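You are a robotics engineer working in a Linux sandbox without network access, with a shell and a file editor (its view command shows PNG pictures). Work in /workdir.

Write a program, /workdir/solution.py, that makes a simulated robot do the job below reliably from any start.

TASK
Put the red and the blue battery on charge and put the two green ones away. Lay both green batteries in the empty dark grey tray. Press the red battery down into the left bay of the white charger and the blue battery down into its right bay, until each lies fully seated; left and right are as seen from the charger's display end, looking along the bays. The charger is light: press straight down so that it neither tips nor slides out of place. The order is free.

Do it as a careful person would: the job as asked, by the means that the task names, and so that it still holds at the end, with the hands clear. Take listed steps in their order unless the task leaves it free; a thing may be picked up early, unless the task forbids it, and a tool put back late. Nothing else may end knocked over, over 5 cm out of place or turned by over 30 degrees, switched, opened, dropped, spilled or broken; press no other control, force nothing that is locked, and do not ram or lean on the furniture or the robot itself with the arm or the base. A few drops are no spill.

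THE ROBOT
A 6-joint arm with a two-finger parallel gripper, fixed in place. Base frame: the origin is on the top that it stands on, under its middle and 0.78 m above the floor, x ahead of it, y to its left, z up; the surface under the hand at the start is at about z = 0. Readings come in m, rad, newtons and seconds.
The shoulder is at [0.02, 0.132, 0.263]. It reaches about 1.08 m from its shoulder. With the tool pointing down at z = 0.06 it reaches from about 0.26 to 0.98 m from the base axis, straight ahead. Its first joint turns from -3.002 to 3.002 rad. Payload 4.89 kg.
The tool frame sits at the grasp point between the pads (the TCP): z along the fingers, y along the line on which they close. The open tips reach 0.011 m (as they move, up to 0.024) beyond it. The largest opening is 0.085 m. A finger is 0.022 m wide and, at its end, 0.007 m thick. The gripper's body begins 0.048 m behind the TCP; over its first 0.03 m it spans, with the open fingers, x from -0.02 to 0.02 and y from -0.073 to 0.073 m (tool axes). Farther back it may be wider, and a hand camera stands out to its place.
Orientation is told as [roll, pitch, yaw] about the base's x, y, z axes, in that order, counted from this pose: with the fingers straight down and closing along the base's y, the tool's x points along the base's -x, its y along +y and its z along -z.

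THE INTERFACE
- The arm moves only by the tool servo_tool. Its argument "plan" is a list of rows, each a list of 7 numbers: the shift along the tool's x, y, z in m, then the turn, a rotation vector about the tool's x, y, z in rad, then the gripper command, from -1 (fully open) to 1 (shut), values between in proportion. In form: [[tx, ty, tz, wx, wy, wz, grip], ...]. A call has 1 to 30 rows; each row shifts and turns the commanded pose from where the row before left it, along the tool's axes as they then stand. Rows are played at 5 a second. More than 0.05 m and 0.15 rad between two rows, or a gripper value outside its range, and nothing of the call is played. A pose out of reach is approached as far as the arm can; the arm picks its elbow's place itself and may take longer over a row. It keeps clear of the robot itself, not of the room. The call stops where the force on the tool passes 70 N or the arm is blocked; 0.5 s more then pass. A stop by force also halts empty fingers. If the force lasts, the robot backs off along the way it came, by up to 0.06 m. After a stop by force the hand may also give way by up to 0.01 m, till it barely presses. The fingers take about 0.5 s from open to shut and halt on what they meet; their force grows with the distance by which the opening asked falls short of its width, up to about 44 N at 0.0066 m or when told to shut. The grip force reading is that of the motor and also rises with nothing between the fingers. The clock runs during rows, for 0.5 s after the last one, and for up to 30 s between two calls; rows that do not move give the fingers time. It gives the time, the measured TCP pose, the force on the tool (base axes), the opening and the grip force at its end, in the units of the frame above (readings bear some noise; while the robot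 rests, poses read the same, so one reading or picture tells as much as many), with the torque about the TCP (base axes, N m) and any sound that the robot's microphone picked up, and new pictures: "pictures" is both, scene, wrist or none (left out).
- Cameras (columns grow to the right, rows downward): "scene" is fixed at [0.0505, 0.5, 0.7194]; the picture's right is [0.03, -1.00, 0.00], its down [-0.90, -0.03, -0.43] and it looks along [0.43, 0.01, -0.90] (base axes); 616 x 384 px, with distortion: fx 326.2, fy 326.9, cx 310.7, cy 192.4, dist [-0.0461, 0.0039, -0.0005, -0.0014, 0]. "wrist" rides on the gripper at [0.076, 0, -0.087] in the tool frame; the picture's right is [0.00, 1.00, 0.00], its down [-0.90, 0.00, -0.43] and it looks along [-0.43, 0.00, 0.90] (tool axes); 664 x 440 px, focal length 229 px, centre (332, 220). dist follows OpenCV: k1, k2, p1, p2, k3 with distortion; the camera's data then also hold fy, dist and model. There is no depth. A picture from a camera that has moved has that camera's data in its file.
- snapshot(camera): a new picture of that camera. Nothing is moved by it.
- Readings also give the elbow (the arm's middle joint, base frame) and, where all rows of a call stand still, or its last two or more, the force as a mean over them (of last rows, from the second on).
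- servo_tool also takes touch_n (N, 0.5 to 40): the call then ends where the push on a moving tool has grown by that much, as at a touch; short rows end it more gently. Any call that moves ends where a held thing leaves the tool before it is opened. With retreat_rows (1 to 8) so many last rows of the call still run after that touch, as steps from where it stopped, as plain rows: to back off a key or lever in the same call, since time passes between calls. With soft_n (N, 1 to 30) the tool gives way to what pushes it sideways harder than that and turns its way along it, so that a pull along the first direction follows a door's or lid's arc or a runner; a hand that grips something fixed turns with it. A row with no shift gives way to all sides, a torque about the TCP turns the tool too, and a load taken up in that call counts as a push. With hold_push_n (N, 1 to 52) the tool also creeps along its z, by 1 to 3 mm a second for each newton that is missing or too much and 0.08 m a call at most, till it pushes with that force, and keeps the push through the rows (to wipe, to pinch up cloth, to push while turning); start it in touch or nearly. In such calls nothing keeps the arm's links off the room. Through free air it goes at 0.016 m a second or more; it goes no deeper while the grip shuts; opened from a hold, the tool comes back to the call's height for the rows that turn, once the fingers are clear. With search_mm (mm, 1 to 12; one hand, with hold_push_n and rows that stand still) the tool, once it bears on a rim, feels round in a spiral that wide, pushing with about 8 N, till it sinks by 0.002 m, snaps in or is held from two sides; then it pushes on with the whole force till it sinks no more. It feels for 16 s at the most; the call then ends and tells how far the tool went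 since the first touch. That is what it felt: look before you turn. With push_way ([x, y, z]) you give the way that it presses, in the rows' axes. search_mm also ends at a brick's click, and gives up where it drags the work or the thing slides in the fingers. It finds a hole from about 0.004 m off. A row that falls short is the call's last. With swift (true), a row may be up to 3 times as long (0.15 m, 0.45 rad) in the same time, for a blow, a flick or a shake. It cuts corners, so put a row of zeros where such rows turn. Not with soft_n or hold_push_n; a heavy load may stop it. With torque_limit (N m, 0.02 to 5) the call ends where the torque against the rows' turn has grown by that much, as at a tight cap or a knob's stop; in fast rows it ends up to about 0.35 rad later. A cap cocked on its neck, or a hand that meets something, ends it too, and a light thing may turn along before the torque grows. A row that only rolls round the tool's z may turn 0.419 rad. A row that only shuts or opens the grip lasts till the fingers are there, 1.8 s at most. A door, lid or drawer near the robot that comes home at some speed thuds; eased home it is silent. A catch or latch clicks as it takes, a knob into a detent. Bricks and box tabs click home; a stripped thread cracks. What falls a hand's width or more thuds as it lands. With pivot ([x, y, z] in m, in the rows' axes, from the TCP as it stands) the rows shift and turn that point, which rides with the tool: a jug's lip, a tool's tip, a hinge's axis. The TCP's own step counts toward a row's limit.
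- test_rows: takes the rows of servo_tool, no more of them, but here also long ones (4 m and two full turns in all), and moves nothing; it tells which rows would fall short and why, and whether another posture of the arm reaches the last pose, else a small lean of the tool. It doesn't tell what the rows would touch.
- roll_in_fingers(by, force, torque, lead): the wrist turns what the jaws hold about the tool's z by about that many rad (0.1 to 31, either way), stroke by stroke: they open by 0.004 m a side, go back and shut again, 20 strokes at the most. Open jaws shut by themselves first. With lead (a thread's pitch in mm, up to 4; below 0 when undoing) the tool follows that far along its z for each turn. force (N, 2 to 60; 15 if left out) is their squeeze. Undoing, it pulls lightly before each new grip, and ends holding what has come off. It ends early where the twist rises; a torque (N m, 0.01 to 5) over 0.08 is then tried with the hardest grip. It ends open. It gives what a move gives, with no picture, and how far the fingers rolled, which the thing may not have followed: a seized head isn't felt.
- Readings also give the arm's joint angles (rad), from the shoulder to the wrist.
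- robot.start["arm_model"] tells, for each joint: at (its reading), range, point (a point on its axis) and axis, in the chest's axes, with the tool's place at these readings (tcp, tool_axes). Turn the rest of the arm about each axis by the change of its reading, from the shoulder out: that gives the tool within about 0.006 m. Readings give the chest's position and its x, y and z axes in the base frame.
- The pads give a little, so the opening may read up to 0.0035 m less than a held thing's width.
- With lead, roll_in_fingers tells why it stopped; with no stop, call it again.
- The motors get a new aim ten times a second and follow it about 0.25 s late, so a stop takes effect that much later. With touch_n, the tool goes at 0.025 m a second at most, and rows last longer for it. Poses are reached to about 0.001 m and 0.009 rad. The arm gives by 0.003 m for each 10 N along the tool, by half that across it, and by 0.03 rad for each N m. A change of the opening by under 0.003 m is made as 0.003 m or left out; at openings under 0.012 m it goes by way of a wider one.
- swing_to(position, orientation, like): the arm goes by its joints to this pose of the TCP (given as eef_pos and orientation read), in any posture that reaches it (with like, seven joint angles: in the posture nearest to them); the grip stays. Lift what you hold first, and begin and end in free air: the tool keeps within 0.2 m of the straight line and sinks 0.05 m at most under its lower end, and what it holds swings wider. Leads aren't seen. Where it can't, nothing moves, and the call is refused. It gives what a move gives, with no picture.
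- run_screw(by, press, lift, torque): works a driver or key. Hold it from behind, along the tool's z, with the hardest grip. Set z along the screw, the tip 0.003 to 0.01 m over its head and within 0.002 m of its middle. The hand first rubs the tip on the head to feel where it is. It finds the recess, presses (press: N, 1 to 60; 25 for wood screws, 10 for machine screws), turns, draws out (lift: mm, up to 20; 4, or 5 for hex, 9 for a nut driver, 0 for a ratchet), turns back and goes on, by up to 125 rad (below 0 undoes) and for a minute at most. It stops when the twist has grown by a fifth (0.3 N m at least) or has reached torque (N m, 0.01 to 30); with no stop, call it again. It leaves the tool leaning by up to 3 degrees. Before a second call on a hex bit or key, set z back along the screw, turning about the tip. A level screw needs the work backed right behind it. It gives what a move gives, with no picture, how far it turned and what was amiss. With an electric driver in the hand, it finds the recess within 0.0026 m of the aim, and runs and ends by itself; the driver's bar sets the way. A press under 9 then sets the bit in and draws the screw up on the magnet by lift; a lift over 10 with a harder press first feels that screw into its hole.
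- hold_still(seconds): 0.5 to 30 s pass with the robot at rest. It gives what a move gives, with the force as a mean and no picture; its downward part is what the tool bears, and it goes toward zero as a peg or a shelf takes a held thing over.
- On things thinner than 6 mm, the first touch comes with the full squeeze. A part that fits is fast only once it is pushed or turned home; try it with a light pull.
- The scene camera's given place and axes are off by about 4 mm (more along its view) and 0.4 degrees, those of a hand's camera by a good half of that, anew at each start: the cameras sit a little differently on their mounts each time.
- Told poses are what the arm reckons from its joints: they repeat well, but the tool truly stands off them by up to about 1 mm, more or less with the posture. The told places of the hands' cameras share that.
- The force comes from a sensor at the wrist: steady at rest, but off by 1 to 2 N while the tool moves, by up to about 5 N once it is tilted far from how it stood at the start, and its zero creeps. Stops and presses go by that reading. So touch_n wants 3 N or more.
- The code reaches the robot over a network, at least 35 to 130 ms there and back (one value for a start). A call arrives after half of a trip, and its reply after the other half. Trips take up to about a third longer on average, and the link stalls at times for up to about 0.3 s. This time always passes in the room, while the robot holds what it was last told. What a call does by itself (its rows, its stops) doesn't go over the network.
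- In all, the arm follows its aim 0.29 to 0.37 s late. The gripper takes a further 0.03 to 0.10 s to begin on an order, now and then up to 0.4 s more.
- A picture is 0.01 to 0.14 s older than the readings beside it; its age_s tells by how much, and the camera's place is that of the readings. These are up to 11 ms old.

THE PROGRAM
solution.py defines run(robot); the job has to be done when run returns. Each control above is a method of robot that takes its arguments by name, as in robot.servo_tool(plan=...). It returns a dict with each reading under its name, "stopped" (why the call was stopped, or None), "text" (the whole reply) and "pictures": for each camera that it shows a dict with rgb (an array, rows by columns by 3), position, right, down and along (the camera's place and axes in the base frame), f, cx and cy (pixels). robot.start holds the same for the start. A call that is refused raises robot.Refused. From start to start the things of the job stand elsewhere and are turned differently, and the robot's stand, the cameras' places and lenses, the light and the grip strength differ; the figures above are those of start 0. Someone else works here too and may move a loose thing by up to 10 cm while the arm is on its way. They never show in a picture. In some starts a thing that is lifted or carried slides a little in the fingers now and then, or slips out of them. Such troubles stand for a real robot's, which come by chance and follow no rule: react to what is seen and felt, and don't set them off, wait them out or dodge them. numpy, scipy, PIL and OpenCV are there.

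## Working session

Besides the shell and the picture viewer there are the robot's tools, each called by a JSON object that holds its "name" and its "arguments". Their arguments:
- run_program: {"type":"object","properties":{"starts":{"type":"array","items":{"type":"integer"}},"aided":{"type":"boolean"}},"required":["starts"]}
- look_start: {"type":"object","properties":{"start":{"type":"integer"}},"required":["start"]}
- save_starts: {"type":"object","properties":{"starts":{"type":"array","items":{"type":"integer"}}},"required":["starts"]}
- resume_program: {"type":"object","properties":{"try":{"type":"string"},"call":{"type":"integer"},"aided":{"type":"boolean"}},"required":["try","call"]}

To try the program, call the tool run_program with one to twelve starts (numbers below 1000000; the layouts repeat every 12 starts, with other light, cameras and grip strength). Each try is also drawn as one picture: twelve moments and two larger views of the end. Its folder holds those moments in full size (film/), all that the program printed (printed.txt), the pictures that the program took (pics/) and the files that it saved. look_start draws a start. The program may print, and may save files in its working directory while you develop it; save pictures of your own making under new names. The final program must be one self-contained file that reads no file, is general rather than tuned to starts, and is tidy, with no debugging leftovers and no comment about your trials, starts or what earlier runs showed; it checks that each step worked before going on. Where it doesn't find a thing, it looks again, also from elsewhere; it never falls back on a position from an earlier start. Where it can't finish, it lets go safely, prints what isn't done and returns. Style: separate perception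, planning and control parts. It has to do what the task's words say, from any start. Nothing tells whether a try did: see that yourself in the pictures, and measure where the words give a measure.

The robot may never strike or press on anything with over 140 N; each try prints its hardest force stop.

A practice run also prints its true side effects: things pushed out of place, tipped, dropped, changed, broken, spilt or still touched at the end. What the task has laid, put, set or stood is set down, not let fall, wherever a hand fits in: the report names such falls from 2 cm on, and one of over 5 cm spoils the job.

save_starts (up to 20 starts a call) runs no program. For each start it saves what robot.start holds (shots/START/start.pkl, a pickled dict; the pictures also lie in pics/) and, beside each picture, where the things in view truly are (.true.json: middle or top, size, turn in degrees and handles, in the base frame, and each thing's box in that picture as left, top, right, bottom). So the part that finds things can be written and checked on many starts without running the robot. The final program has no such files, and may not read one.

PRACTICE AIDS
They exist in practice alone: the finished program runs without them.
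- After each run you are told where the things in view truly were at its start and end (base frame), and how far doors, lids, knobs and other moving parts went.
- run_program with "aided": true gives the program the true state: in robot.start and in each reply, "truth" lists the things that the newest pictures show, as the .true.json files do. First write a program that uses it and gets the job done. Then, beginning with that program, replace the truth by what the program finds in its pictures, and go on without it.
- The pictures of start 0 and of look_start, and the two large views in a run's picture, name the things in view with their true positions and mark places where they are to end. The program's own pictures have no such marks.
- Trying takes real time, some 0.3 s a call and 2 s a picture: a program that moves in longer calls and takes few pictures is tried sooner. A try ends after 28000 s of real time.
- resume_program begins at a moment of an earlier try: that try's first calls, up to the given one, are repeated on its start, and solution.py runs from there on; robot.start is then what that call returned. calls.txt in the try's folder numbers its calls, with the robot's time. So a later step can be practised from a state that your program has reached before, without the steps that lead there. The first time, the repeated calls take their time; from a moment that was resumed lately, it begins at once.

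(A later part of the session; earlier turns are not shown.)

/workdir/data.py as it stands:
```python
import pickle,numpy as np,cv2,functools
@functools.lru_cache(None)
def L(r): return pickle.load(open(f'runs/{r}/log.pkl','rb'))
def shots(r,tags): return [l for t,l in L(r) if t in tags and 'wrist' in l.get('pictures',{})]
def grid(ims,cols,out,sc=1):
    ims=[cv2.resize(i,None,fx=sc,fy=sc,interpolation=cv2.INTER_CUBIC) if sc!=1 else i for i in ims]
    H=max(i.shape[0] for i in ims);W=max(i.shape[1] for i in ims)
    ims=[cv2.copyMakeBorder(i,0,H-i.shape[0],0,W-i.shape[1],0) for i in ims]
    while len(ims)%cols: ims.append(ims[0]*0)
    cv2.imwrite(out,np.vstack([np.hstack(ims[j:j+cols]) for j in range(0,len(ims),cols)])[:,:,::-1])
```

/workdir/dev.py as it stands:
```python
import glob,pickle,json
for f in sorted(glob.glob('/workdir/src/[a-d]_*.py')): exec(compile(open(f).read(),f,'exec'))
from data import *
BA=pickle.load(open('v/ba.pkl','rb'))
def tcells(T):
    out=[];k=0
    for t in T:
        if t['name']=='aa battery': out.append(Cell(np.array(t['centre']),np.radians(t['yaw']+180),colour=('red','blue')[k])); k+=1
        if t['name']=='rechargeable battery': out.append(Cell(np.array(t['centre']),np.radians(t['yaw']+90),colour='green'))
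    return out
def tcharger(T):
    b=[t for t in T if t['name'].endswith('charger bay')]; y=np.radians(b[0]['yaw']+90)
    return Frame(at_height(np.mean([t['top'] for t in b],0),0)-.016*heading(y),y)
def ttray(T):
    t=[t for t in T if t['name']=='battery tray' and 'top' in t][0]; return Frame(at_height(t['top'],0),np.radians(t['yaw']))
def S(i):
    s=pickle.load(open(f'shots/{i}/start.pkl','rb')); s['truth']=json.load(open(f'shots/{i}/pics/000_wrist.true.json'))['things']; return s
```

View /workdir/v/ends022.png

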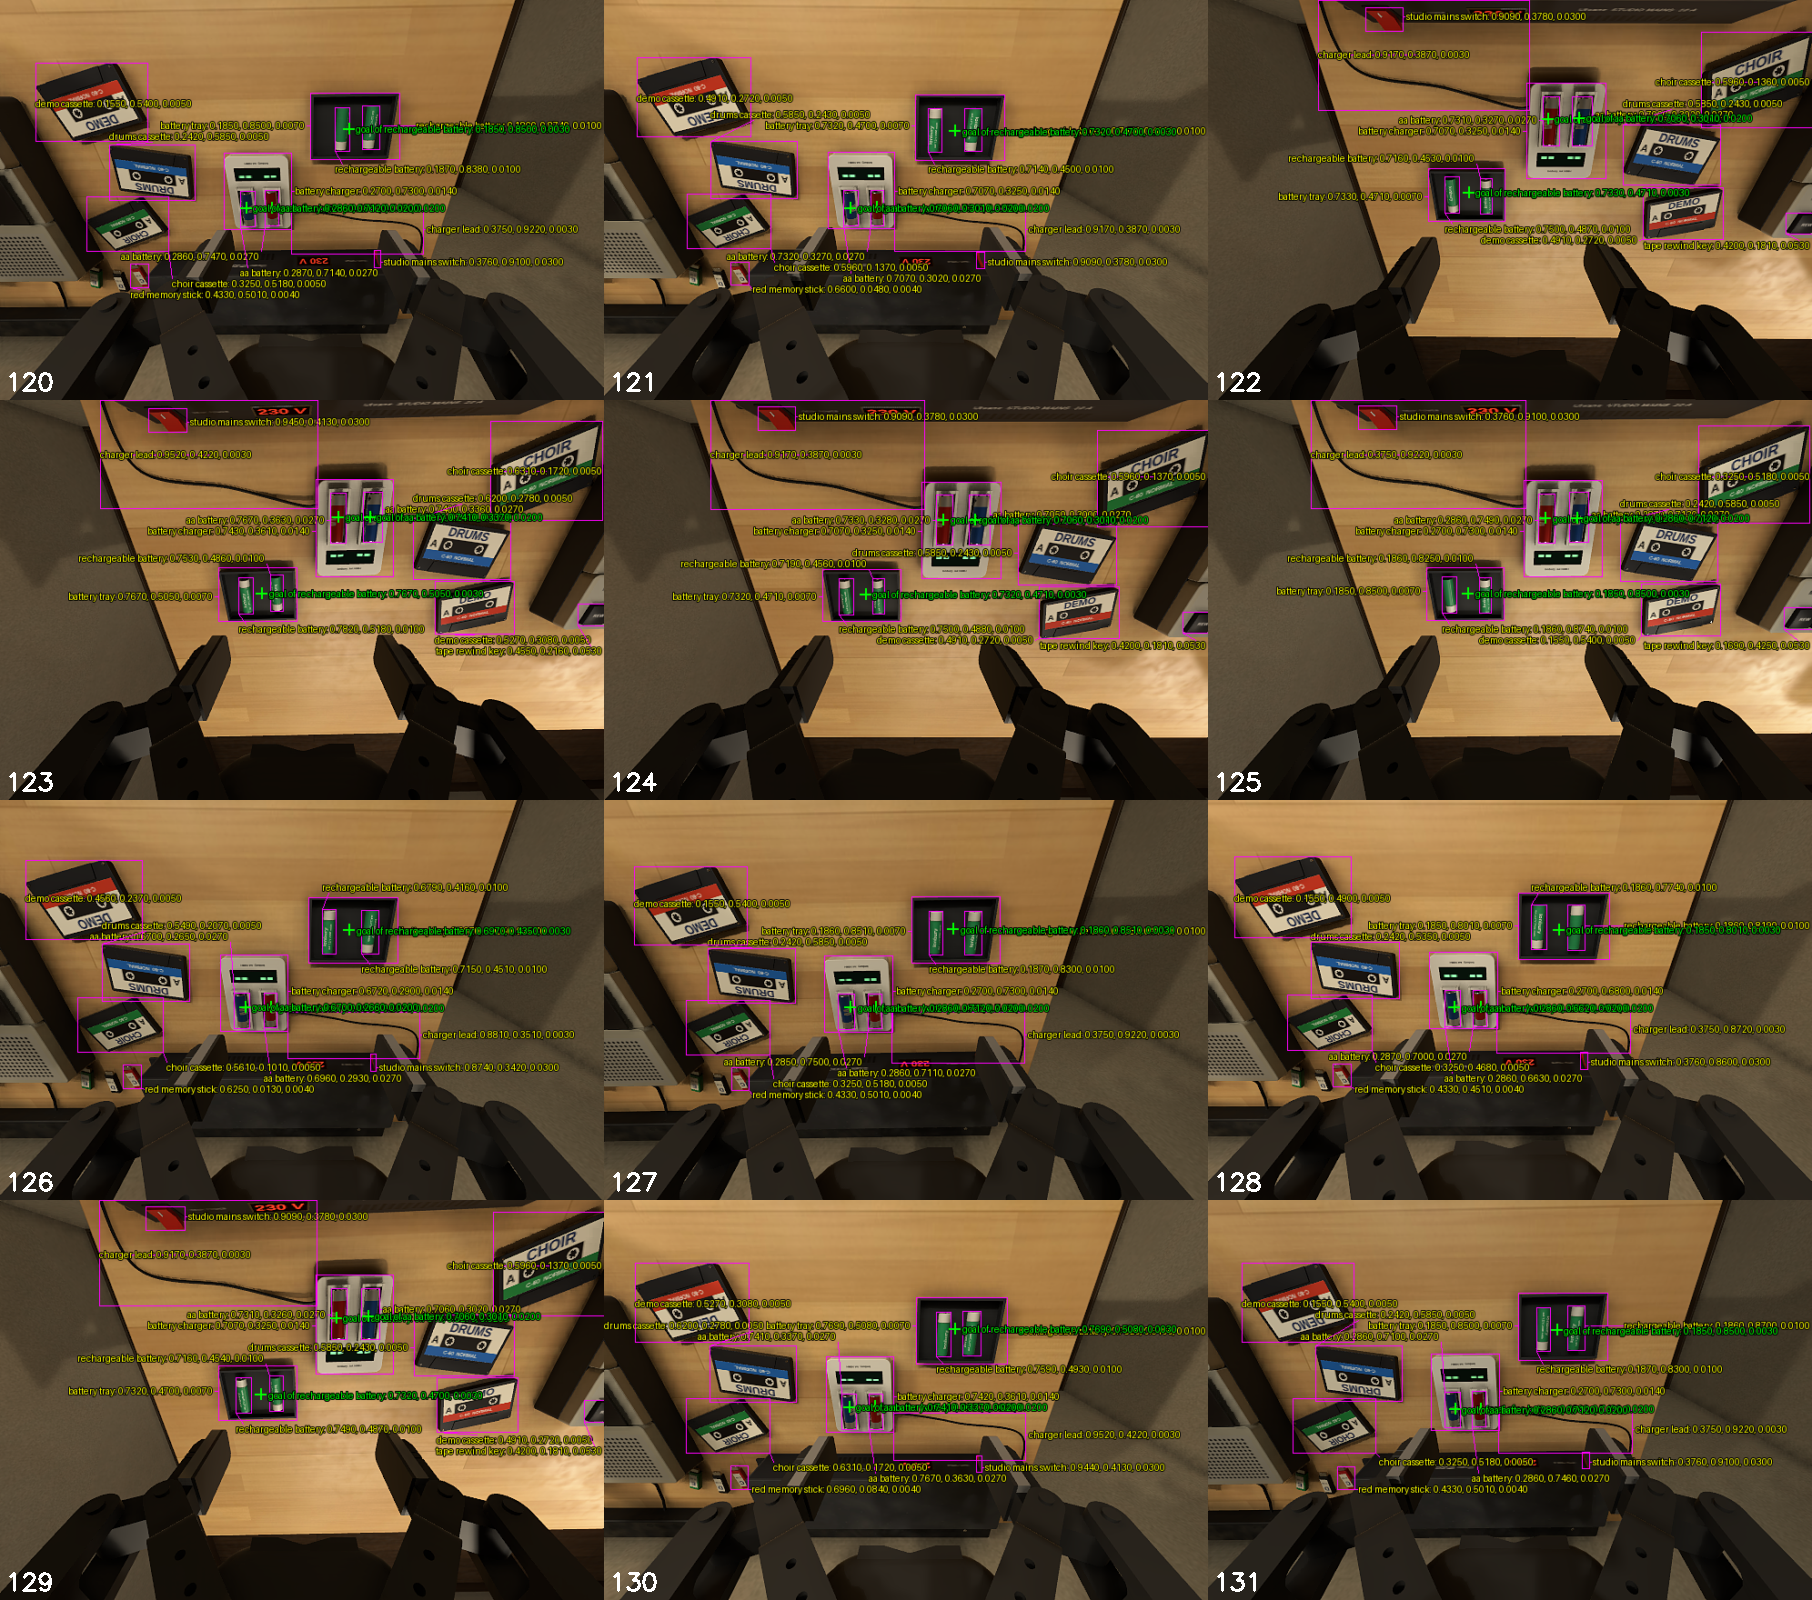

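{"name": "run_program", "arguments": {"starts": [48000,73513,190202,256815,333340,407213,512346,648007,700412,812349,905110,987659]}}

```text
start 48000: the program ran to its end; ended at 352 s after 234 calls; force stops 0; side effects: none; picture: runs/023_start48000/film.png
truly, at the start (base frame, m): rechargeable battery middle [-0.001, 0.833, 0.007], turned -30.0 degrees; battery tray top [0.185, 0.85, 0.003], turned -90.0 degrees; rechargeable battery middle [0.018, 0.667, 0.007], turned -105.0 degrees; aa battery middle [0.143, 0.729, 0.007], turned 160.0 degrees; left charger bay top [0.286, 0.748, 0.02], turned -90.0 degrees; aa battery middle [0.166, 0.629, 0.007], turned -40.0 degrees; right charger bay top [0.286, 0.712, 0.02], turned -90.0 degrees
truly, at the end (base frame, m): rechargeable battery middle [0.186, 0.87, 0.01], turned 89.0 degrees; battery tray top [0.185, 0.85, 0.003], turned -90.0 degrees; rechargeable battery middle [0.186, 0.825, 0.01], turned -91.0 degrees; aa battery middle [0.286, 0.75, 0.027], turned -180.0 degrees; left charger bay top [0.286, 0.748, 0.02], turned -90.0 degrees; aa battery middle [0.286, 0.711, 0.027], turned -180.0 degrees; right charger bay top [0.286, 0.712, 0.02], turned -90.0 degrees; battery charger middle [0.27, 0.73, 0.014], turned -90.0 degrees; battery tray middle [0.185, 0.85, 0.007], turned -90.0 degrees; studio mains switch middle [0.376, 0.91, 0.03], turned to 14.0 degrees (shut -14.0, open 14.0); charger lead middle [0.375, 0.922, 0.003]; drums cassette middle [0.242, 0.585, 0.005], turned -99.0 degrees; demo cassette middle [0.155, 0.54, 0.005], turned -77.0 degrees; choir cassette middle [0.325, 0.518, 0.005], turned -69.0 degrees; tape rewind key middle [0.169, 0.425, 0.053],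 slid to -0.0 (shut 0.0, open 0.003); red memory stick middle [0.433, 0.501, 0.004], turned -82.0 degrees
truly, parts that move: tape rewind key slides from 0 (shut) to 3 (open) mm: -0 at the start, -0 to -0 on the way, -0 at the end; tape play key slides from 0 (shut) to 3 (open) mm: -0 at the start, -0 to -0 on the way, -0 at the end; tape stop key slides from 0 (shut) to 3 (open) mm: -0 at the start, -0 to -0 on the way, -0 at the end; studio mains switch turns from -14 (shut) to 14 (open) degrees: 14 at the start, 14 to 14 on the way, 14 at the end; cassette lid turns from 0 (shut) to 95 (open) degrees: 0 at the start, 0 to 0 on the way, 0 at the end; tape forward key slides from 0 (shut) to 3 (open) mm: -0 at the start, -0 to -0 on the way, -0 at the end
Done: the red battery pressed into the left bay.
Done: the blue battery pressed into the right bay.
Done: both green batteries laid in the tray.

start 73513: the program ran to its end; ended at 339 s after 220 calls; force stops 0; side effects: none; picture: runs/023_start73513/film.png
truly, at the start (base frame, m): rechargeable battery middle [0.542, 0.574, 0.007], turned -138.0 degrees; battery tray top [0.732, 0.47, 0.003], turned -135.0 degrees; rechargeable battery middle [0.473, 0.514, 0.007], turned 76.0 degrees; aa battery middle [0.64, 0.425, 0.007], turned -71.0 degrees; left charger bay top [0.731, 0.327, 0.02], turned -135.0 degrees; aa battery middle [0.545, 0.337, 0.007], turned -25.0 degrees; right charger bay top [0.706, 0.301, 0.02], turned -135.0 degrees
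truly, at the end (base frame, m): rechargeable battery middle [0.75, 0.487, 0.01], turned -135.0 degrees; battery tray top [0.732, 0.47, 0.003], turned -135.0 degrees; rechargeable battery middle [0.714, 0.453, 0.01], turned 45.0 degrees; aa battery middle [0.732, 0.327, 0.027], turned 135.0 degrees; left charger bay top [0.732, 0.327, 0.02], turned -135.0 degrees; aa battery middle [0.707, 0.302, 0.027], turned 135.0 degrees; right charger bay top [0.706, 0.301, 0.02], turned -135.0 degrees; battery charger middle [0.708, 0.325, 0.014], turned -135.0 degrees; battery tray middle [0.732, 0.47, 0.007], turned -135.0 degrees; charger lead middle [0.917, 0.387, 0.003]; drums cassette middle [0.585, 0.243, 0.005], turned -144.0 degrees; demo cassette middle [0.491, 0.272, 0.005], turned -122.0 degrees; choir cassette middle [0.596, 0.136, 0.005], turned -114.0 degrees; tape rewind key middle [0.42, 0.181, 0.053], slid to -0.0 (shut 0.0, open 0.003); red memory stick middle [0.66, 0.048, 0.004], turned -127.0 degrees; tape play key middle [0.399, 0.16, 0.053], slid to -0.0 (shut 0.0, open 0.003)
truly, parts that move: tape rewind key slides from 0 (shut) to 3 (open) mm: -0 at the start, -0 to -0 on the way, -0 at the end; tape play key slides from 0 (shut) to 3 (open) mm: -0 at the start, -0 to -0 on the way, -0 at the end; tape stop key slides from 0 (shut) to 3 (open) mm: -0 at the start, -0 to -0 on the way, -0 at the end; studio mains switch turns from -14 (shut) to 14 (open) degrees: 14 at the start, 14 to 14 on the way, 14 at the end; cassette lid turns from 0 (shut) to 95 (open) degrees: 0 at the start, 0 to 0 on the way, 0 at the end
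Done: the red battery pressed into the left bay.
Done: the blue battery pressed into the right bay.
Done: both green batteries laid in the tray.

start 190202: the program ran to its end; ended at 304 s after 224 calls; force stops 0; side effects: none; picture: runs/023_start190202/film.png
truly, at the start (base frame, m): rechargeable battery middle [0.511, 0.639, 0.007], turned 25.0 degrees; battery tray top [0.732, 0.47, 0.003], turned -135.0 degrees; rechargeable battery middle [0.474, 0.494, 0.007], turned -141.0 degrees; aa battery middle [0.597, 0.424, 0.007], turned -162.0 degrees; left charger bay top [0.731, 0.327, 0.02], turned -135.0 degrees; aa battery middle [0.512, 0.363, 0.007], turned 161.0 degrees; right charger bay top [0.706, 0.301, 0.02], turned -135.0 degrees; tape forward key middle [0.356, 0.117, 0.053], slid to -0.0 (shut 0.0, open 0.003); cassette lid middle [0.449, 0.088, 0.052], turned to 0.0 degrees (shut 0.0, open 95.0); tape stop key middle [0.378, 0.139, 0.053], slid to -0.0 (shut 0.0, open 0.003); tape play key middle [0.399, 0.16, 0.053], slid to -0.0 (shut 0.0, open 0.003); tape rewind key middle [0.42, 0.181, 0.053], slid to -0.0 (shut 0.0, open 0.003); test key middle [0.276, -0.007, 0.043], slid to -0.0 (shut 0.0, open 0.002); cassette recorder middle [0.46, 0.078, 0.025], turned -135.0 degrees; cable tester middle [0.295, -0.019, 0.02], turned -122.0 degrees; copy key middle [0.384, -0.111, 0.036], slid to -0.0 (shut 0.0, open 0.002)
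truly, at the end (base frame, m): rechargeable battery middle [0.748, 0.486, 0.01], turned 45.0 degrees; battery tray top [0.732, 0.47, 0.003], turned -135.0 degrees; rechargeable battery middle [0.717, 0.454, 0.01], turned -135.0 degrees; aa battery middle [0.731, 0.325, 0.027], turned 135.0 degrees; left charger bay top [0.731, 0.327, 0.02], turned -135.0 degrees; aa battery middle [0.705, 0.3, 0.027], turned 135.0 degrees; right charger bay top [0.706, 0.301, 0.02], turned -135.0 degrees; battery charger middle [0.707, 0.325, 0.014], turned -135.0 degrees; battery tray middle [0.732, 0.47, 0.007], turned -135.0 degrees; studio mains switch middle [0.909, 0.378, 0.03], turned to 14.0 degrees (shut -14.0, open 14.0); charger lead middle [0.917, 0.387, 0.003]; drums cassette middle [0.585, 0.243, 0.005], turned -144.0 degrees; demo cassette middle [0.491, 0.272, 0.005], turned -122.0 degrees; choir cassette middle [0.596, 0.137, 0.005], turned -114.0 degrees; tape rewind key middle [0.42, 0.181, 0.053], slid to -0.0 (shut 0.0, open 0.003); red memory stick middle [0.66, 0.048, 0.004], turned -127.0 degrees
truly, parts that move: tape forward key slides from 0 (shut) to 3 (open) mm: -0 at the start, -0 to -0 on the way, -0 at the end; cassette lid turns from 0 (shut) to 95 (open) degrees: 0 at the start, 0 to 0 on the way, 0 at the end; tape stop key slides from 0 (shut) to 3 (open) mm: -0 at the start, -0 to -0 on the way, -0 at the end; tape play key slides from 0 (shut) to 3 (open) mm: -0 at the start, -0 to -0 on the way, -0 at the end; tape rewind key slides from 0 (shut) to 3 (open) mm: -0 at the start, -0 to -0 on the way, -0 at the end; test key slides from 0 (shut) to 2 (open) mm: -0 at the start, -0 to -0 on the way, -0 at the end; copy key slides from 0 (shut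) to 2 (open) mm: -0 at the start, -0 to -0 on the way, -0 at the end; studio mains switch turns from -14 (shut) to 14 (open) degrees: 14 at the start, 14 to 14 on the way, 14 at the end
Done: the red battery pressed into the left bay.
Done: the blue battery pressed into the right bay.
Done: both green batteries laid in the tray.

start 256815: the program ran to its end; ended at 357 s after 251 calls; force stops 0; side effects: none; picture: runs/023_start256815/film.png
truly, at the start (base frame, m): rechargeable battery middle [0.65, 0.603, 0.007], turned -156.0 degrees; battery tray top [0.767, 0.506, 0.003], turned -135.0 degrees; rechargeable battery middle [0.503, 0.54, 0.007], turned -7.0 degrees; aa battery middle [0.647, 0.455, 0.007], turned 13.0 degrees; left charger bay top [0.767, 0.362, 0.02], turned -135.0 degrees; aa battery middle [0.601, 0.381, 0.007], turned -12.0 degrees; right charger bay top [0.741, 0.337, 0.02], turned -135.0 degrees; tape play key middle [0.434, 0.195, 0.053], slid to -0.0 (shut 0.0, open 0.003); tape rewind key middle [0.455, 0.216, 0.053], slid to -0.0 (shut 0.0, open 0.003); tape stop key middle [0.413, 0.174, 0.053], slid to -0.0 (shut 0.0, open 0.003); tape forward key middle [0.392, 0.153, 0.053], slid to -0.0 (shut 0.0, open 0.003); cassette lid middle [0.485, 0.124, 0.052], turned to 0.0 degrees (shut 0.0, open 95.0); cassette recorder middle [0.495, 0.113, 0.025], turned -135.0 degrees; demo cassette middle [0.527, 0.308, 0.005], turned -122.0 degrees; test key middle [0.312, 0.028, 0.043], slid to -0.0 (shut 0.0, open 0.002); orange memory stick middle [0.298, 0.108, 0.004], turned -173.0 degrees
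truly, at the end (base frame, m): rechargeable battery middle [0.784, 0.522, 0.01], turned -135.0 degrees; battery tray top [0.767, 0.505, 0.003], turned -135.0 degrees; rechargeable battery middle [0.755, 0.49, 0.01], turned 45.0 degrees; aa battery middle [0.767, 0.363, 0.027], turned 135.0 degrees; left charger bay top [0.767, 0.362, 0.02], turned -135.0 degrees; aa battery middle [0.739, 0.336, 0.027], turned 135.0 degrees; right charger bay top [0.741, 0.337, 0.02], turned -135.0 degrees; battery charger middle [0.743, 0.361, 0.014], turned -135.0 degrees; battery tray middle [0.767, 0.505, 0.007], turned -135.0 degrees; studio mains switch middle [0.945, 0.413, 0.03], turned to 14.0 degrees (shut -14.0, open 14.0); charger lead middle [0.952, 0.422, 0.003]; drums cassette middle [0.62, 0.278, 0.005], turned -144.0 degrees; demo cassette middle [0.527, 0.308, 0.005], turned -122.0 degrees; choir cassette middle [0.631, 0.172, 0.005], turned -114.0 degrees; tape rewind key middle [0.455, 0.216, 0.053], slid to -0.0 (shut 0.0, open 0.003); red memory stick middle [0.696, 0.083, 0.004], turned -127.0 degrees
truly, parts that move: tape play key slides from 0 (shut) to 3 (open) mm: -0 at the start, -0 to -0 on the way, -0 at the end; tape rewind key slides from 0 (shut) to 3 (open) mm: -0 at the start, -0 to -0 on the way, -0 at the end; tape stop key slides from 0 (shut) to 3 (open) mm: -0 at the start, -0 to -0 on the way, -0 at the end; tape forward key slides from 0 (shut) to 3 (open) mm: -0 at the start, -0 to -0 on the way, -0 at the end; cassette lid turns from 0 (shut) to 95 (open) degrees: 0 at the start, 0 to 0 on the way, 0 at the end; test key slides from 0 (shut) to 2 (open) mm: -0 at the start, -0 to -0 on the way, -0 at the end; studio mains switch turns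 from -14 (shut) to 14 (open) degrees: 14 at the start, 14 to 14 on the way, 14 at the end
Setback: the battery slipped out of the fingers.
Setback: the battery slipped out of the fingers.
Done: the red battery pressed into the left bay.
Done: the blue battery pressed into the right bay.
Done: both green batteries laid in the tray.

start 333340: the program ran to its end; ended at 335 s after 220 calls; force stops 0; side effects: none; picture: runs/023_start333340/film.png
truly, at the start (base frame, m): rechargeable battery middle [0.498, 0.56, 0.007], turned -156.0 degrees; battery tray top [0.732, 0.47, 0.003], turned -135.0 degrees; rechargeable battery middle [0.45, 0.508, 0.007], turned -99.0 degrees; aa battery middle [0.599, 0.408, 0.007], turned -4.0 degrees; left charger bay top [0.731, 0.327, 0.02], turned -135.0 degrees; aa battery middle [0.535, 0.329, 0.007], turned -43.0 degrees; right charger bay top [0.706, 0.301, 0.02], turned -135.0 degrees; copy key middle [0.384, -0.111, 0.036], slid to -0.0 (shut 0.0, open 0.002); cassette lid middle [0.449, 0.088, 0.052], turned to 0.0 degrees (shut 0.0, open 95.0); back-up dock middle [0.417, -0.113, 0.017], turned -146.0 degrees; cassette recorder middle [0.46, 0.078, 0.025], turned -135.0 degrees; recorder lead middle [0.561, -0.08, 0.008]; tape forward key middle [0.356, 0.117, 0.053], slid to -0.0 (shut 0.0, open 0.003); test key middle [0.276, -0.007, 0.043], slid to -0.0 (shut 0.0, open 0.002); cable tester middle [0.295, -0.019, 0.02], turned -122.0 degrees; tape stop key middle [0.378, 0.139, 0.053], slid to -0.0 (shut 0.0, open 0.003)
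truly, at the end (base frame, m): rechargeable battery middle [0.747, 0.484, 0.01], turned -135.0 degrees; battery tray top [0.732, 0.47, 0.003], turned -135.0 degrees; rechargeable battery middle [0.715, 0.451, 0.01], turned -135.0 degrees; aa battery middle [0.731, 0.327, 0.027], turned 135.0 degrees; left charger bay top [0.731, 0.327, 0.02], turned -135.0 degrees; aa battery middle [0.705, 0.3, 0.027], turned 135.0 degrees; right charger bay top [0.706, 0.301, 0.02], turned -135.0 degrees; battery charger middle [0.707, 0.325, 0.014], turned -135.0 degrees; battery tray middle [0.732, 0.47, 0.007], turned -135.0 degrees; studio mains switch middle [0.909, 0.378, 0.03], turned to 14.0 degrees (shut -14.0, open 14.0); charger lead middle [0.917, 0.387, 0.003]; drums cassette middle [0.585, 0.243, 0.005], turned -144.0 degrees; demo cassette middle [0.495, 0.277, 0.005], turned -122.0 degrees; choir cassette middle [0.596, 0.137, 0.005], turned -114.0 degrees; tape rewind key middle [0.42, 0.181, 0.053], slid to -0.0 (shut 0.0, open 0.003); red memory stick middle [0.66, 0.048, 0.004], turned -127.0 degrees
truly, parts that move: copy key slides from 0 (shut) to 2 (open) mm: -0 at the start, -0 to -0 on the way, -0 at the end; cassette lid turns from 0 (shut) to 95 (open) degrees: 0 at the start, 0 to 0 on the way, 0 at the end; tape forward key slides from 0 (shut) to 3 (open) mm: -0 at the start, -0 to -0 on the way, -0 at the end; test key slides from 0 (shut) to 2 (open) mm: -0 at the start, -0 to -0 on the way, -0 at the end; tape stop key slides from 0 (shut) to 3 (open) mm: -0 at the start, -0 to -0 on the way, -0 at the end; tape rewind key slides from 0 (shut) to 3 (open) mm: -0 at the start, -0 to -0 on the way, -0 at the end; tape play key slides from 0 (shut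) to 3 (open) mm: -0 at the start, -0 to -0 on the way, -0 at the end; studio mains switch turns from -14 (shut) to 14 (open) degrees: 14 at the start, 14 to 14 on the way, 14 at the end
Done: the red battery pressed into the left bay.
Done: the blue battery pressed into the right bay.
Done: both green batteries laid in the tray.

start 407213: the program ran to its end; ended at 331 s after 219 calls; force stops 0; side effects: none; picture: runs/023_start407213/film.png
truly, at the start (base frame, m): rechargeable battery middle [0.011, 0.837, 0.007], turned 1.0 degrees; battery tray top [0.185, 0.85, 0.003], turned -90.0 degrees; rechargeable battery middle [0.02, 0.7, 0.007], turned -90.0 degrees; aa battery middle [0.155, 0.759, 0.007], turned 80.0 degrees; left charger bay top [0.286, 0.748, 0.02], turned -90.0 degrees; aa battery middle [0.153, 0.681, 0.007], turned -14.0 degrees; right charger bay top [0.286, 0.712, 0.02], turned -90.0 degrees; demo cassette middle [0.155, 0.54, 0.005], turned -77.0 degrees; tape rewind key middle [0.169, 0.425, 0.053], slid to -0.0 (shut 0.0, open 0.003); tape play key middle [0.169, 0.395, 0.053], slid to -0.0 (shut 0.0, open 0.003); tape stop key middle [0.169, 0.365, 0.053], slid to -0.0 (shut 0.0, open 0.003); drums cassette middle [0.242, 0.585, 0.005], turned -99.0 degrees; tape forward key middle [0.169, 0.335, 0.053], slid to -0.0 (shut 0.0, open 0.003); battery charger middle [0.27, 0.73, 0.014], turned -90.0 degrees; cassette lid middle [0.255, 0.38, 0.052], turned to 0.0 degrees (shut 0.0, open 95.0); battery tray middle [0.185, 0.85, 0.007], turned -90.0 degrees
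truly, at the end (base frame, m): rechargeable battery middle [0.186, 0.866, 0.01], turned 89.0 degrees; battery tray top [0.185, 0.85, 0.003], turned -90.0 degrees; rechargeable battery middle [0.186, 0.83, 0.01], turned -92.0 degrees; aa battery middle [0.286, 0.747, 0.027], turned -180.0 degrees; left charger bay top [0.286, 0.748, 0.02], turned -90.0 degrees; aa battery middle [0.287, 0.714, 0.027], turned -180.0 degrees; right charger bay top [0.286, 0.712, 0.02], turned -90.0 degrees; battery charger middle [0.27, 0.73, 0.014], turned -90.0 degrees; battery tray middle [0.185, 0.85, 0.007], turned -90.0 degrees; studio mains switch middle [0.376, 0.91, 0.03], turned to 14.0 degrees (shut -14.0, open 14.0); charger lead middle [0.375, 0.922, 0.003]; drums cassette middle [0.242, 0.585, 0.005], turned -99.0 degrees; demo cassette middle [0.155, 0.54, 0.005], turned -77.0 degrees; choir cassette middle [0.325, 0.518, 0.005], turned -69.0 degrees; tape rewind key middle [0.169, 0.425, 0.053], slid to -0.0 (shut 0.0, open 0.003); red memory stick middle [0.433, 0.501, 0.004], turned -82.0 degrees
truly, parts that move: tape rewind key slides from 0 (shut) to 3 (open) mm: -0 at the start, -0 to -0 on the way, -0 at the end; tape play key slides from 0 (shut) to 3 (open) mm: -0 at the start, -0 to -0 on the way, -0 at the end; tape stop key slides from 0 (shut) to 3 (open) mm: -0 at the start, -0 to -0 on the way, -0 at the end; tape forward key slides from 0 (shut) to 3 (open) mm: -0 at the start, -0 to -0 on the way, -0 at the end; cassette lid turns from 0 (shut) to 95 (open) degrees: 0 at the start, 0 to 0 on the way, 0 at the end; studio mains switch turns from -14 (shut) to 14 (open) degrees: 14 at the start, 14 to 14 on the way, 14 at the end
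Done: the red battery pressed into the left bay.
Done: the blue battery pressed into the right bay.
Done: both green batteries laid in the tray.

start 512346: the program ran to its end; ended at 322 s after 220 calls; force stops 0; side effects: none; picture: runs/023_start512346/film.png
truly, at the start (base frame, m): rechargeable battery middle [0.505, 0.582, 0.007], turned -122.0 degrees; battery tray top [0.696, 0.435, 0.003], turned -135.0 degrees; rechargeable battery middle [0.472, 0.467, 0.007], turned 17.0 degrees; aa battery middle [0.573, 0.403, 0.007], turned -135.0 degrees; left charger bay top [0.696, 0.291, 0.02], turned -135.0 degrees; aa battery middle [0.491, 0.32, 0.007], turned -42.0 degrees; right charger bay top [0.67, 0.266, 0.02], turned -135.0 degrees; cassette lid middle [0.414, 0.053, 0.052], turned to 0.0 degrees (shut 0.0, open 95.0); tape forward key middle [0.321, 0.082, 0.053], slid to -0.0 (shut 0.0, open 0.003); cassette recorder middle [0.424, 0.043, 0.025], turned -135.0 degrees; tape stop key middle [0.342, 0.103, 0.053], slid to -0.0 (shut 0.0, open 0.003); tape play key middle [0.363, 0.125, 0.053], slid to -0.0 (shut 0.0, open 0.003); copy key middle [0.349, -0.146, 0.036], slid to -0.0 (shut 0.0, open 0.002); test key middle [0.241, -0.043, 0.043], slid to -0.0 (shut 0.0, open 0.002); tape rewind key middle [0.385, 0.146, 0.053], slid to -0.0 (shut 0.0, open 0.003); back-up dock middle [0.382, -0.148, 0.017], turned -146.0 degrees
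truly, at the end (base frame, m): rechargeable battery middle [0.713, 0.45, 0.01], turned -135.0 degrees; battery tray top [0.696, 0.435, 0.003], turned -135.0 degrees; rechargeable battery middle [0.682, 0.418, 0.01], turned 45.0 degrees; aa battery middle [0.695, 0.29, 0.027], turned 135.0 degrees; left charger bay top [0.696, 0.291, 0.02], turned -135.0 degrees; aa battery middle [0.671, 0.267, 0.027], turned 135.0 degrees; right charger bay top [0.67, 0.266, 0.02], turned -135.0 degrees; battery charger middle [0.672, 0.29, 0.014], turned -135.0 degrees; battery tray middle [0.696, 0.435, 0.007], turned -135.0 degrees; studio mains switch middle [0.874, 0.343, 0.03], turned to 14.0 degrees (shut -14.0, open 14.0); charger lead middle [0.881, 0.352, 0.003]; drums cassette middle [0.549, 0.207, 0.005], turned -144.0 degrees; demo cassette middle [0.456, 0.237, 0.005], turned -122.0 degrees; choir cassette middle [0.561, 0.101, 0.005], turned -114.0 degrees; tape rewind key middle [0.385, 0.146, 0.053], slid to -0.0 (shut 0.0, open 0.003); red memory stick middle [0.625, 0.013, 0.004], turned -127.0 degrees
truly, parts that move: cassette lid turns from 0 (shut) to 95 (open) degrees: 0 at the start, 0 to 0 on the way, 0 at the end; tape forward key slides from 0 (shut) to 3 (open) mm: -0 at the start, -0 to -0 on the way, -0 at the end; tape stop key slides from 0 (shut) to 3 (open) mm: -0 at the start, -0 to -0 on the way, -0 at the end; tape play key slides from 0 (shut) to 3 (open) mm: -0 at the start, -0 to -0 on the way, -0 at the end; copy key slides from 0 (shut) to 2 (open) mm: -0 at the start, -0 to -0 on the way, -0 at the end; test key slides from 0 (shut) to 2 (open) mm: -0 at the start, -0 to -0 on the way, -0 at the end; tape rewind key slides from 0 (shut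) to 3 (open) mm: -0 at the start, -0 to -0 on the way, -0 at the end; studio mains switch turns from -14 (shut) to 14 (open) degrees: 14 at the start, 14 to 14 on the way, 14 at the end
Done: the red battery pressed into the left bay.
Done: the blue battery pressed into the right bay.
Done: both green batteries laid in the tray.

start 648007: the program ran to its end; ended at 322 s after 231 calls; force stops 0; side effects: none; picture: runs/023_start648007/film.png
truly, at the start (base frame, m): rechargeable battery middle [0.079, 0.78, 0.007], turned 118.0 degrees; battery tray top [0.185, 0.85, 0.003], turned -90.0 degrees; rechargeable battery middle [0.018, 0.689, 0.007], turned 56.0 degrees; aa battery middle [0.159, 0.734, 0.007], turned -93.0 degrees; left charger bay top [0.286, 0.748, 0.02], turned -90.0 degrees; aa battery middle [0.135, 0.623, 0.007], turned -37.0 degrees; right charger bay top [0.286, 0.712, 0.02], turned -90.0 degrees; tape rewind key middle [0.169, 0.425, 0.053], slid to -0.0 (shut 0.0, open 0.003); cassette lid middle [0.255, 0.38, 0.052], turned to 0.0 degrees (shut 0.0, open 95.0); tape play key middle [0.169, 0.395, 0.053], slid to -0.0 (shut 0.0, open 0.003); tape stop key middle [0.169, 0.365, 0.053], slid to -0.0 (shut 0.0, open 0.003); tape forward key middle [0.169, 0.335, 0.053], slid to -0.0 (shut 0.0, open 0.003); cassette recorder middle [0.27, 0.38, 0.025], turned -90.0 degrees; demo cassette middle [0.155, 0.54, 0.005], turned -77.0 degrees; choir cassette middle [0.325, 0.518, 0.005], turned -69.0 degrees; drums cassette middle [0.242, 0.585, 0.005], turned -99.0 degrees
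truly, at the end (base frame, m): rechargeable battery middle [0.185, 0.83, 0.01], turned 89.0 degrees; battery tray top [0.185, 0.85, 0.003], turned -90.0 degrees; rechargeable battery middle [0.185, 0.87, 0.01], turned 89.0 degrees; aa battery middle [0.285, 0.747, 0.027], turned -180.0 degrees; left charger bay top [0.286, 0.748, 0.02], turned -90.0 degrees; aa battery middle [0.287, 0.713, 0.027], turned -180.0 degrees; right charger bay top [0.286, 0.712, 0.02], turned -90.0 degrees; battery charger middle [0.27, 0.73, 0.014], turned -90.0 degrees; battery tray middle [0.185, 0.85, 0.007], turned -90.0 degrees; studio mains switch middle [0.376, 0.91, 0.03], turned to 14.0 degrees (shut -14.0, open 14.0); charger lead middle [0.375, 0.922, 0.003]; drums cassette middle [0.242, 0.585, 0.005], turned -99.0 degrees; demo cassette middle [0.155, 0.54, 0.005], turned -77.0 degrees; choir cassette middle [0.325, 0.518, 0.005], turned -69.0 degrees; tape rewind key middle [0.169, 0.425, 0.053], slid to -0.0 (shut 0.0, open 0.003); red memory stick middle [0.433, 0.501, 0.004], turned -82.0 degrees
truly, parts that move: tape rewind key slides from 0 (shut) to 3 (open) mm: -0 at the start, -0 to -0 on the way, -0 at the end; cassette lid turns from 0 (shut) to 95 (open) degrees: 0 at the start, 0 to 0 on the way, 0 at the end; tape play key slides from 0 (shut) to 3 (open) mm: -0 at the start, -0 to -0 on the way, -0 at the end; tape stop key slides from 0 (shut) to 3 (open) mm: -0 at the start, -0 to -0 on the way, -0 at the end; tape forward key slides from 0 (shut) to 3 (open) mm: -0 at the start, -0 to -0 on the way, -0 at the end; studio mains switch turns from -14 (shut) to 14 (open) degrees: 14 at the start, 14 to 14 on the way, 14 at the end
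Done: the red battery pressed into the left bay.
Done: the blue battery pressed into the right bay.
Done: both green batteries laid in the tray.

start 700412: the program ran to its end; ended at 308 s after 222 calls; force stops 0; side effects: none; picture: runs/023_start700412/film.png
truly, at the start (base frame, m): rechargeable battery middle [0.023, 0.785, 0.007], turned 174.0 degrees; battery tray top [0.185, 0.8, 0.003], turned -90.0 degrees; rechargeable battery middle [0.017, 0.657, 0.007], turned -63.0 degrees; aa battery middle [0.134, 0.705, 0.007], turned 128.0 degrees; left charger bay top [0.286, 0.698, 0.02], turned -90.0 degrees; aa battery middle [0.136, 0.627, 0.007], turned 129.0 degrees; right charger bay top [0.286, 0.662, 0.02], turned -90.0 degrees; cassette lid middle [0.255, 0.33, 0.052], turned to 0.0 degrees (shut 0.0, open 95.0); cassette recorder middle [0.27, 0.33, 0.025], turned -90.0 degrees; tape forward key middle [0.169, 0.285, 0.053], slid to -0.0 (shut 0.0, open 0.003); copy key middle [0.35, 0.143, 0.036], slid to -0.0 (shut 0.0, open 0.002); tape stop key middle [0.169, 0.315, 0.053], slid to -0.0 (shut 0.0, open 0.003); test key middle [0.201, 0.14, 0.043], slid to -0.0 (shut 0.0, open 0.002); back-up dock middle [0.375, 0.165, 0.017], turned -101.0 degrees; tape play key middle [0.169, 0.345, 0.053], slid to -0.0 (shut 0.0, open 0.003); cable tester middle [0.222, 0.145, 0.02], turned -77.0 degrees
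truly, at the end (base frame, m): rechargeable battery middle [0.188, 0.824, 0.01], turned 89.0 degrees; battery tray top [0.185, 0.8, 0.003], turned -90.0 degrees; rechargeable battery middle [0.185, 0.781, 0.01], turned -92.0 degrees; aa battery middle [0.286, 0.699, 0.027], turned 180.0 degrees; left charger bay top [0.286, 0.698, 0.02], turned -90.0 degrees; aa battery middle [0.286, 0.66, 0.027], turned 180.0 degrees; right charger bay top [0.286, 0.662, 0.02], turned -90.0 degrees; battery charger middle [0.27, 0.68, 0.014], turned -90.0 degrees; battery tray middle [0.185, 0.8, 0.007], turned -90.0 degrees; studio mains switch middle [0.376, 0.86, 0.03], turned to 14.0 degrees (shut -14.0, open 14.0); charger lead middle [0.375, 0.872, 0.003]; drums cassette middle [0.242, 0.535, 0.005], turned -99.0 degrees; demo cassette middle [0.155, 0.49, 0.005], turned -77.0 degrees; choir cassette middle [0.325, 0.468, 0.005], turned -69.0 degrees; tape rewind key middle [0.169, 0.375, 0.053], slid to -0.0 (shut 0.0, open 0.003); red memory stick middle [0.433, 0.451, 0.004], turned -82.0 degrees
truly, parts that move: cassette lid turns from 0 (shut) to 95 (open) degrees: 0 at the start, 0 to 0 on the way, 0 at the end; tape forward key slides from 0 (shut) to 3 (open) mm: -0 at the start, -0 to -0 on the way, -0 at the end; copy key slides from 0 (shut) to 2 (open) mm: -0 at the start, -0 to -0 on the way, -0 at the end; tape stop key slides from 0 (shut) to 3 (open) mm: -0 at the start, -0 to -0 on the way, -0 at the end; test key slides from 0 (shut) to 2 (open) mm: -0 at the start, -0 to -0 on the way, -0 at the end; tape play key slides from 0 (shut) to 3 (open) mm: -0 at the start, -0 to -0 on the way, -0 at the end; tape rewind key slides from 0 (shut) to 3 (open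) mm: -0 at the start, -0 to -0 on the way, -0 at the end; studio mains switch turns from -14 (shut) to 14 (open) degrees: 14 at the start, 14 to 14 on the way, 14 at the end
Done: the red battery pressed into the left bay.
Done: the blue battery pressed into the right bay.
Done: both green batteries laid in the tray.

start 812349: the program ran to its end; ended at 361 s after 244 calls; force stops 0; side effects: none; picture: runs/023_start812349/film.png
truly, at the start (base frame, m): rechargeable battery middle [0.513, 0.589, 0.007], turned -178.0 degrees; battery tray top [0.732, 0.47, 0.003], turned -135.0 degrees; rechargeable battery middle [0.445, 0.536, 0.007], turned 114.0 degrees; aa battery middle [0.614, 0.465, 0.007], turned 176.0 degrees; left charger bay top [0.731, 0.327, 0.02], turned -135.0 degrees; aa battery middle [0.558, 0.399, 0.007], turned -174.0 degrees; right charger bay top [0.706, 0.301, 0.02], turned -135.0 degrees; cassette lid middle [0.449, 0.088, 0.052], turned to 0.0 degrees (shut 0.0, open 95.0); tape rewind key middle [0.42, 0.181, 0.053], slid to -0.0 (shut 0.0, open 0.003); tape play key middle [0.399, 0.16, 0.053], slid to -0.0 (shut 0.0, open 0.003); tape stop key middle [0.378, 0.139, 0.053], slid to -0.0 (shut 0.0, open 0.003); tape forward key middle [0.356, 0.117, 0.053], slid to -0.0 (shut 0.0, open 0.003); cassette recorder middle [0.46, 0.078, 0.025], turned -135.0 degrees; choir cassette middle [0.596, 0.136, 0.005], turned -114.0 degrees; demo cassette middle [0.491, 0.272, 0.005], turned -122.0 degrees; drums cassette middle [0.585, 0.243, 0.005], turned -144.0 degrees
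truly, at the end (base frame, m): rechargeable battery middle [0.747, 0.484, 0.01], turned -135.0 degrees; battery tray top [0.732, 0.47, 0.003], turned -135.0 degrees; rechargeable battery middle [0.719, 0.455, 0.01], turned 45.0 degrees; aa battery middle [0.732, 0.328, 0.027], turned 135.0 degrees; left charger bay top [0.732, 0.327, 0.02], turned -135.0 degrees; aa battery middle [0.707, 0.302, 0.027], turned 135.0 degrees; right charger bay top [0.706, 0.301, 0.02], turned -135.0 degrees; battery charger middle [0.708, 0.325, 0.014], turned -135.0 degrees; battery tray middle [0.732, 0.47, 0.007], turned -135.0 degrees; studio mains switch middle [0.909, 0.378, 0.03], turned to 14.0 degrees (shut -14.0, open 14.0); charger lead middle [0.917, 0.387, 0.003]; drums cassette middle [0.585, 0.243, 0.005], turned -144.0 degrees; demo cassette middle [0.491, 0.272, 0.005], turned -122.0 degrees; choir cassette middle [0.596, 0.136, 0.005], turned -114.0 degrees; tape rewind key middle [0.42, 0.181, 0.053], slid to -0.0 (shut 0.0, open 0.003); red memory stick middle [0.66, 0.048, 0.004], turned -127.0 degrees
truly, parts that move: cassette lid turns from 0 (shut) to 95 (open) degrees: 0 at the start, 0 to 0 on the way, 0 at the end; tape rewind key slides from 0 (shut) to 3 (open) mm: -0 at the start, -0 to -0 on the way, -0 at the end; tape play key slides from 0 (shut) to 3 (open) mm: -0 at the start, -0 to -0 on the way, -0 at the end; tape stop key slides from 0 (shut) to 3 (open) mm: -0 at the start, -0 to -0 on the way, -0 at the end; tape forward key slides from 0 (shut) to 3 (open) mm: -0 at the start, -0 to -0 on the way, -0 at the end; studio mains switch turns from -14 (shut) to 14 (open) degrees: 14 at the start, 14 to 14 on the way, 14 at the end
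Setback: the battery slipped out of the fingers.
Done: the red battery pressed into the left bay.
Done: the blue battery pressed into the right bay.
Done: both green batteries laid in the tray.

start 905110: the program ran to its end; ended at 312 s after 221 calls; force stops 0; side effects: none; picture: runs/023_start905110/film.png
truly, at the start (base frame, m): rechargeable battery middle [0.552, 0.617, 0.007], turned -5.0 degrees; battery tray top [0.767, 0.506, 0.003], turned -135.0 degrees; rechargeable battery middle [0.481, 0.574, 0.007], turned -12.0 degrees; aa battery middle [0.643, 0.458, 0.007], turned -178.0 degrees; left charger bay top [0.767, 0.362, 0.02], turned -135.0 degrees; aa battery middle [0.581, 0.388, 0.007], turned 146.0 degrees; right charger bay top [0.741, 0.337, 0.02], turned -135.0 degrees; tape play key middle [0.434, 0.195, 0.053], slid to -0.0 (shut 0.0, open 0.003); tape rewind key middle [0.455, 0.216, 0.053], slid to -0.0 (shut 0.0, open 0.003); tape stop key middle [0.413, 0.174, 0.053], slid to -0.0 (shut 0.0, open 0.003); tape forward key middle [0.392, 0.153, 0.053], slid to -0.0 (shut 0.0, open 0.003); orange memory stick middle [0.298, 0.108, 0.004], turned -173.0 degrees
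truly, at the end (base frame, m): rechargeable battery middle [0.786, 0.522, 0.01], turned 45.0 degrees; battery tray top [0.767, 0.506, 0.003], turned -135.0 degrees; rechargeable battery middle [0.75, 0.487, 0.01], turned 45.0 degrees; aa battery middle [0.767, 0.363, 0.027], turned 135.0 degrees; left charger bay top [0.767, 0.362, 0.02], turned -135.0 degrees; aa battery middle [0.742, 0.339, 0.027], turned 135.0 degrees; right charger bay top [0.741, 0.337, 0.02], turned -135.0 degrees; battery charger middle [0.743, 0.361, 0.014], turned -135.0 degrees; battery tray middle [0.767, 0.506, 0.007], turned -135.0 degrees; studio mains switch middle [0.945, 0.413, 0.03], turned to 14.0 degrees (shut -14.0, open 14.0); charger lead middle [0.952, 0.422, 0.003]; drums cassette middle [0.62, 0.278, 0.005], turned -144.0 degrees; demo cassette middle [0.527, 0.308, 0.005], turned -122.0 degrees; choir cassette middle [0.631, 0.172, 0.005], turned -114.0 degrees; tape rewind key middle [0.455, 0.216, 0.053], slid to -0.0 (shut 0.0, open 0.003); red memory stick middle [0.696, 0.083, 0.004], turned -127.0 degrees
truly, parts that move: tape play key slides from 0 (shut) to 3 (open) mm: -0 at the start, -0 to -0 on the way, -0 at the end; tape rewind key slides from 0 (shut) to 3 (open) mm: -0 at the start, -0 to -0 on the way, -0 at the end; tape stop key slides from 0 (shut) to 3 (open) mm: -0 at the start, -0 to -0 on the way, -0 at the end; tape forward key slides from 0 (shut) to 3 (open) mm: -0 at the start, -0 to -0 on the way, -0 at the end; cassette lid turns from 0 (shut) to 95 (open) degrees: 0 at the start, 0 to 0 on the way, 0 at the end; studio mains switch turns from -14 (shut) to 14 (open) degrees: 14 at the start, 14 to 14 on the way, 14 at the end
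Done: the red battery pressed into the left bay.
Done: the blue battery pressed into the right bay.
Done: both green batteries laid in the tray.

start 987659: the program ran to its end; ended at 324 s after 233 calls; force stops 0; side effects: none; picture: runs/023_start987659/film.png
truly, at the start (base frame, m): rechargeable battery middle [0.014, 0.819, 0.007], turned 159.0 degrees; battery tray top [0.185, 0.85, 0.003], turned -90.0 degrees; rechargeable battery middle [0.02, 0.7, 0.007], turned -90.0 degrees; aa battery middle [0.138, 0.757, 0.007], turned -120.0 degrees; left charger bay top [0.286, 0.748, 0.02], turned -90.0 degrees; aa battery middle [0.13, 0.636, 0.007], turned 53.0 degrees; right charger bay top [0.286, 0.712, 0.02], turned -90.0 degrees; tape rewind key middle [0.169, 0.425, 0.053], slid to -0.0 (shut 0.0, open 0.003); demo cassette middle [0.155, 0.54, 0.005], turned -77.0 degrees; tape play key middle [0.169, 0.395, 0.053], slid to -0.0 (shut 0.0, open 0.003); tape stop key middle [0.169, 0.365, 0.053], slid to -0.0 (shut 0.0, open 0.003); tape forward key middle [0.169, 0.335, 0.053], slid to -0.0 (shut 0.0, open 0.003)
truly, at the end (base frame, m): rechargeable battery middle [0.188, 0.876, 0.01], turned 89.0 degrees; battery tray top [0.185, 0.851, 0.003], turned -90.0 degrees; rechargeable battery middle [0.187, 0.827, 0.01], turned -91.0 degrees; aa battery middle [0.287, 0.747, 0.027], turned -180.0 degrees; left charger bay top [0.286, 0.748, 0.02], turned -90.0 degrees; aa battery middle [0.286, 0.713, 0.027], turned 180.0 degrees; right charger bay top [0.286, 0.712, 0.02], turned -90.0 degrees; battery charger middle [0.27, 0.73, 0.014], turned -90.0 degrees; battery tray middle [0.185, 0.851, 0.007], turned -90.0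 degrees; studio mains switch middle [0.376, 0.91, 0.03], turned to 14.0 degrees (shut -14.0, open 14.0); charger lead middle [0.375, 0.922, 0.003]; drums cassette middle [0.242, 0.585, 0.005], turned -99.0 degrees; demo cassette middle [0.155, 0.54, 0.005], turned -77.0 degrees; choir cassette middle [0.325, 0.518, 0.005], turned -69.0 degrees; tape rewind key middle [0.169, 0.425, 0.053], slid to -0.0 (shut 0.0, open 0.003); red memory stick middle [0.433, 0.501, 0.004], turned -82.0 degrees
truly, parts that move: tape rewind key slides from 0 (shut) to 3 (open) mm: -0 at the start, -0 to -0 on the way, -0 at the end; tape play key slides from 0 (shut) to 3 (open) mm: -0 at the start, -0 to -0 on the way, -0 at the end; tape stop key slides from 0 (shut) to 3 (open) mm: -0 at the start, -0 to -0 on the way, -0 at the end; tape forward key slides from 0 (shut) to 3 (open) mm: -0 at the start, -0 to -0 on the way, -0 at the end; studio mains switch turns from -14 (shut) to 14 (open) degrees: 14 at the start, 14 to 14 on the way, 14 at the end; cassette lid turns from 0 (shut) to 95 (open) degrees: 0 at the start, 0 to 0 on the way, 0 at the end
Done: the red battery pressed into the left bay.
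Done: the blue battery pressed into the right bay.
Done: both green batteries laid in the tray.
```

```bash
cd /workdir && cat > t.py <<'E'
from dev import *
ims=[]
for d in sorted(glob.glob('runs/023_start*')):
    im=cv2.imread(d+'/film.png')[:,:,::-1][600:1000,658:1262].copy()
    cv2.putText(im,d.split('start')[1],(5,390),0,0.8,(255,255,255),2); ims.append(im)
grid(ims,3,'v/ends023.png')
E
python3 t.py; cmp solution.py runs/023_start48000/solution.py && echo same; grep -c Setback runs/02[23]_*/printed.txt | grep -v ':0'; grep -n "#" solution.py | grep -v -- "-----"; tail -8 solution.py
```

```text
same
runs/022_start123/printed.txt:1
runs/022_start125/printed.txt:1
runs/022_start128/printed.txt:1
runs/023_start256815/printed.txt:2
runs/023_start812349/printed.txt:1
16:# Geometry
21:# An AA cell; its coloured sleeve is given along the axis, from minus to plus.
27:# The charger, in its own frame: x from the display along the bays, y to the left.
34:# The tray, in its own frame: x along its long side.
40:# The gripper.
110:# Perception
325:        # Where a twin lies right beside the cell, only the outer side tells.
356:        inside = max(runs(inside, 0.002 / step), key=len)  # it had run on into a twin
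526:# Planning
532:# Heights of the TCP.
650:# Control
664:    WRIST_PLAY = 0.012  # smaller errors of angle are left alone, or the wrist hunts
665:    GIVE = 0.00045  # metres of command for each newton
775:# Looking: takes the hand's camera to where perception can find things
904:# The job
918:        self.carried = None  # the cell that was last grasped, in the hand's frame
919:        self.finished = set()  # the colours that were felt to be in place
1032:        arm.move(arm.position + 0.0007 * UP)  # off the rim, so that the tips don't drag the charger
1071:                self.pick(colour)  # a cell that has slipped may hide the charger's display
                    break
        self.attempt(self.withdraw)
        for goal in goals:
            print(f"{'NOT done' if goal in pending else 'Done'}: {goal}.")


def run(robot):
    Job(robot).run()
```

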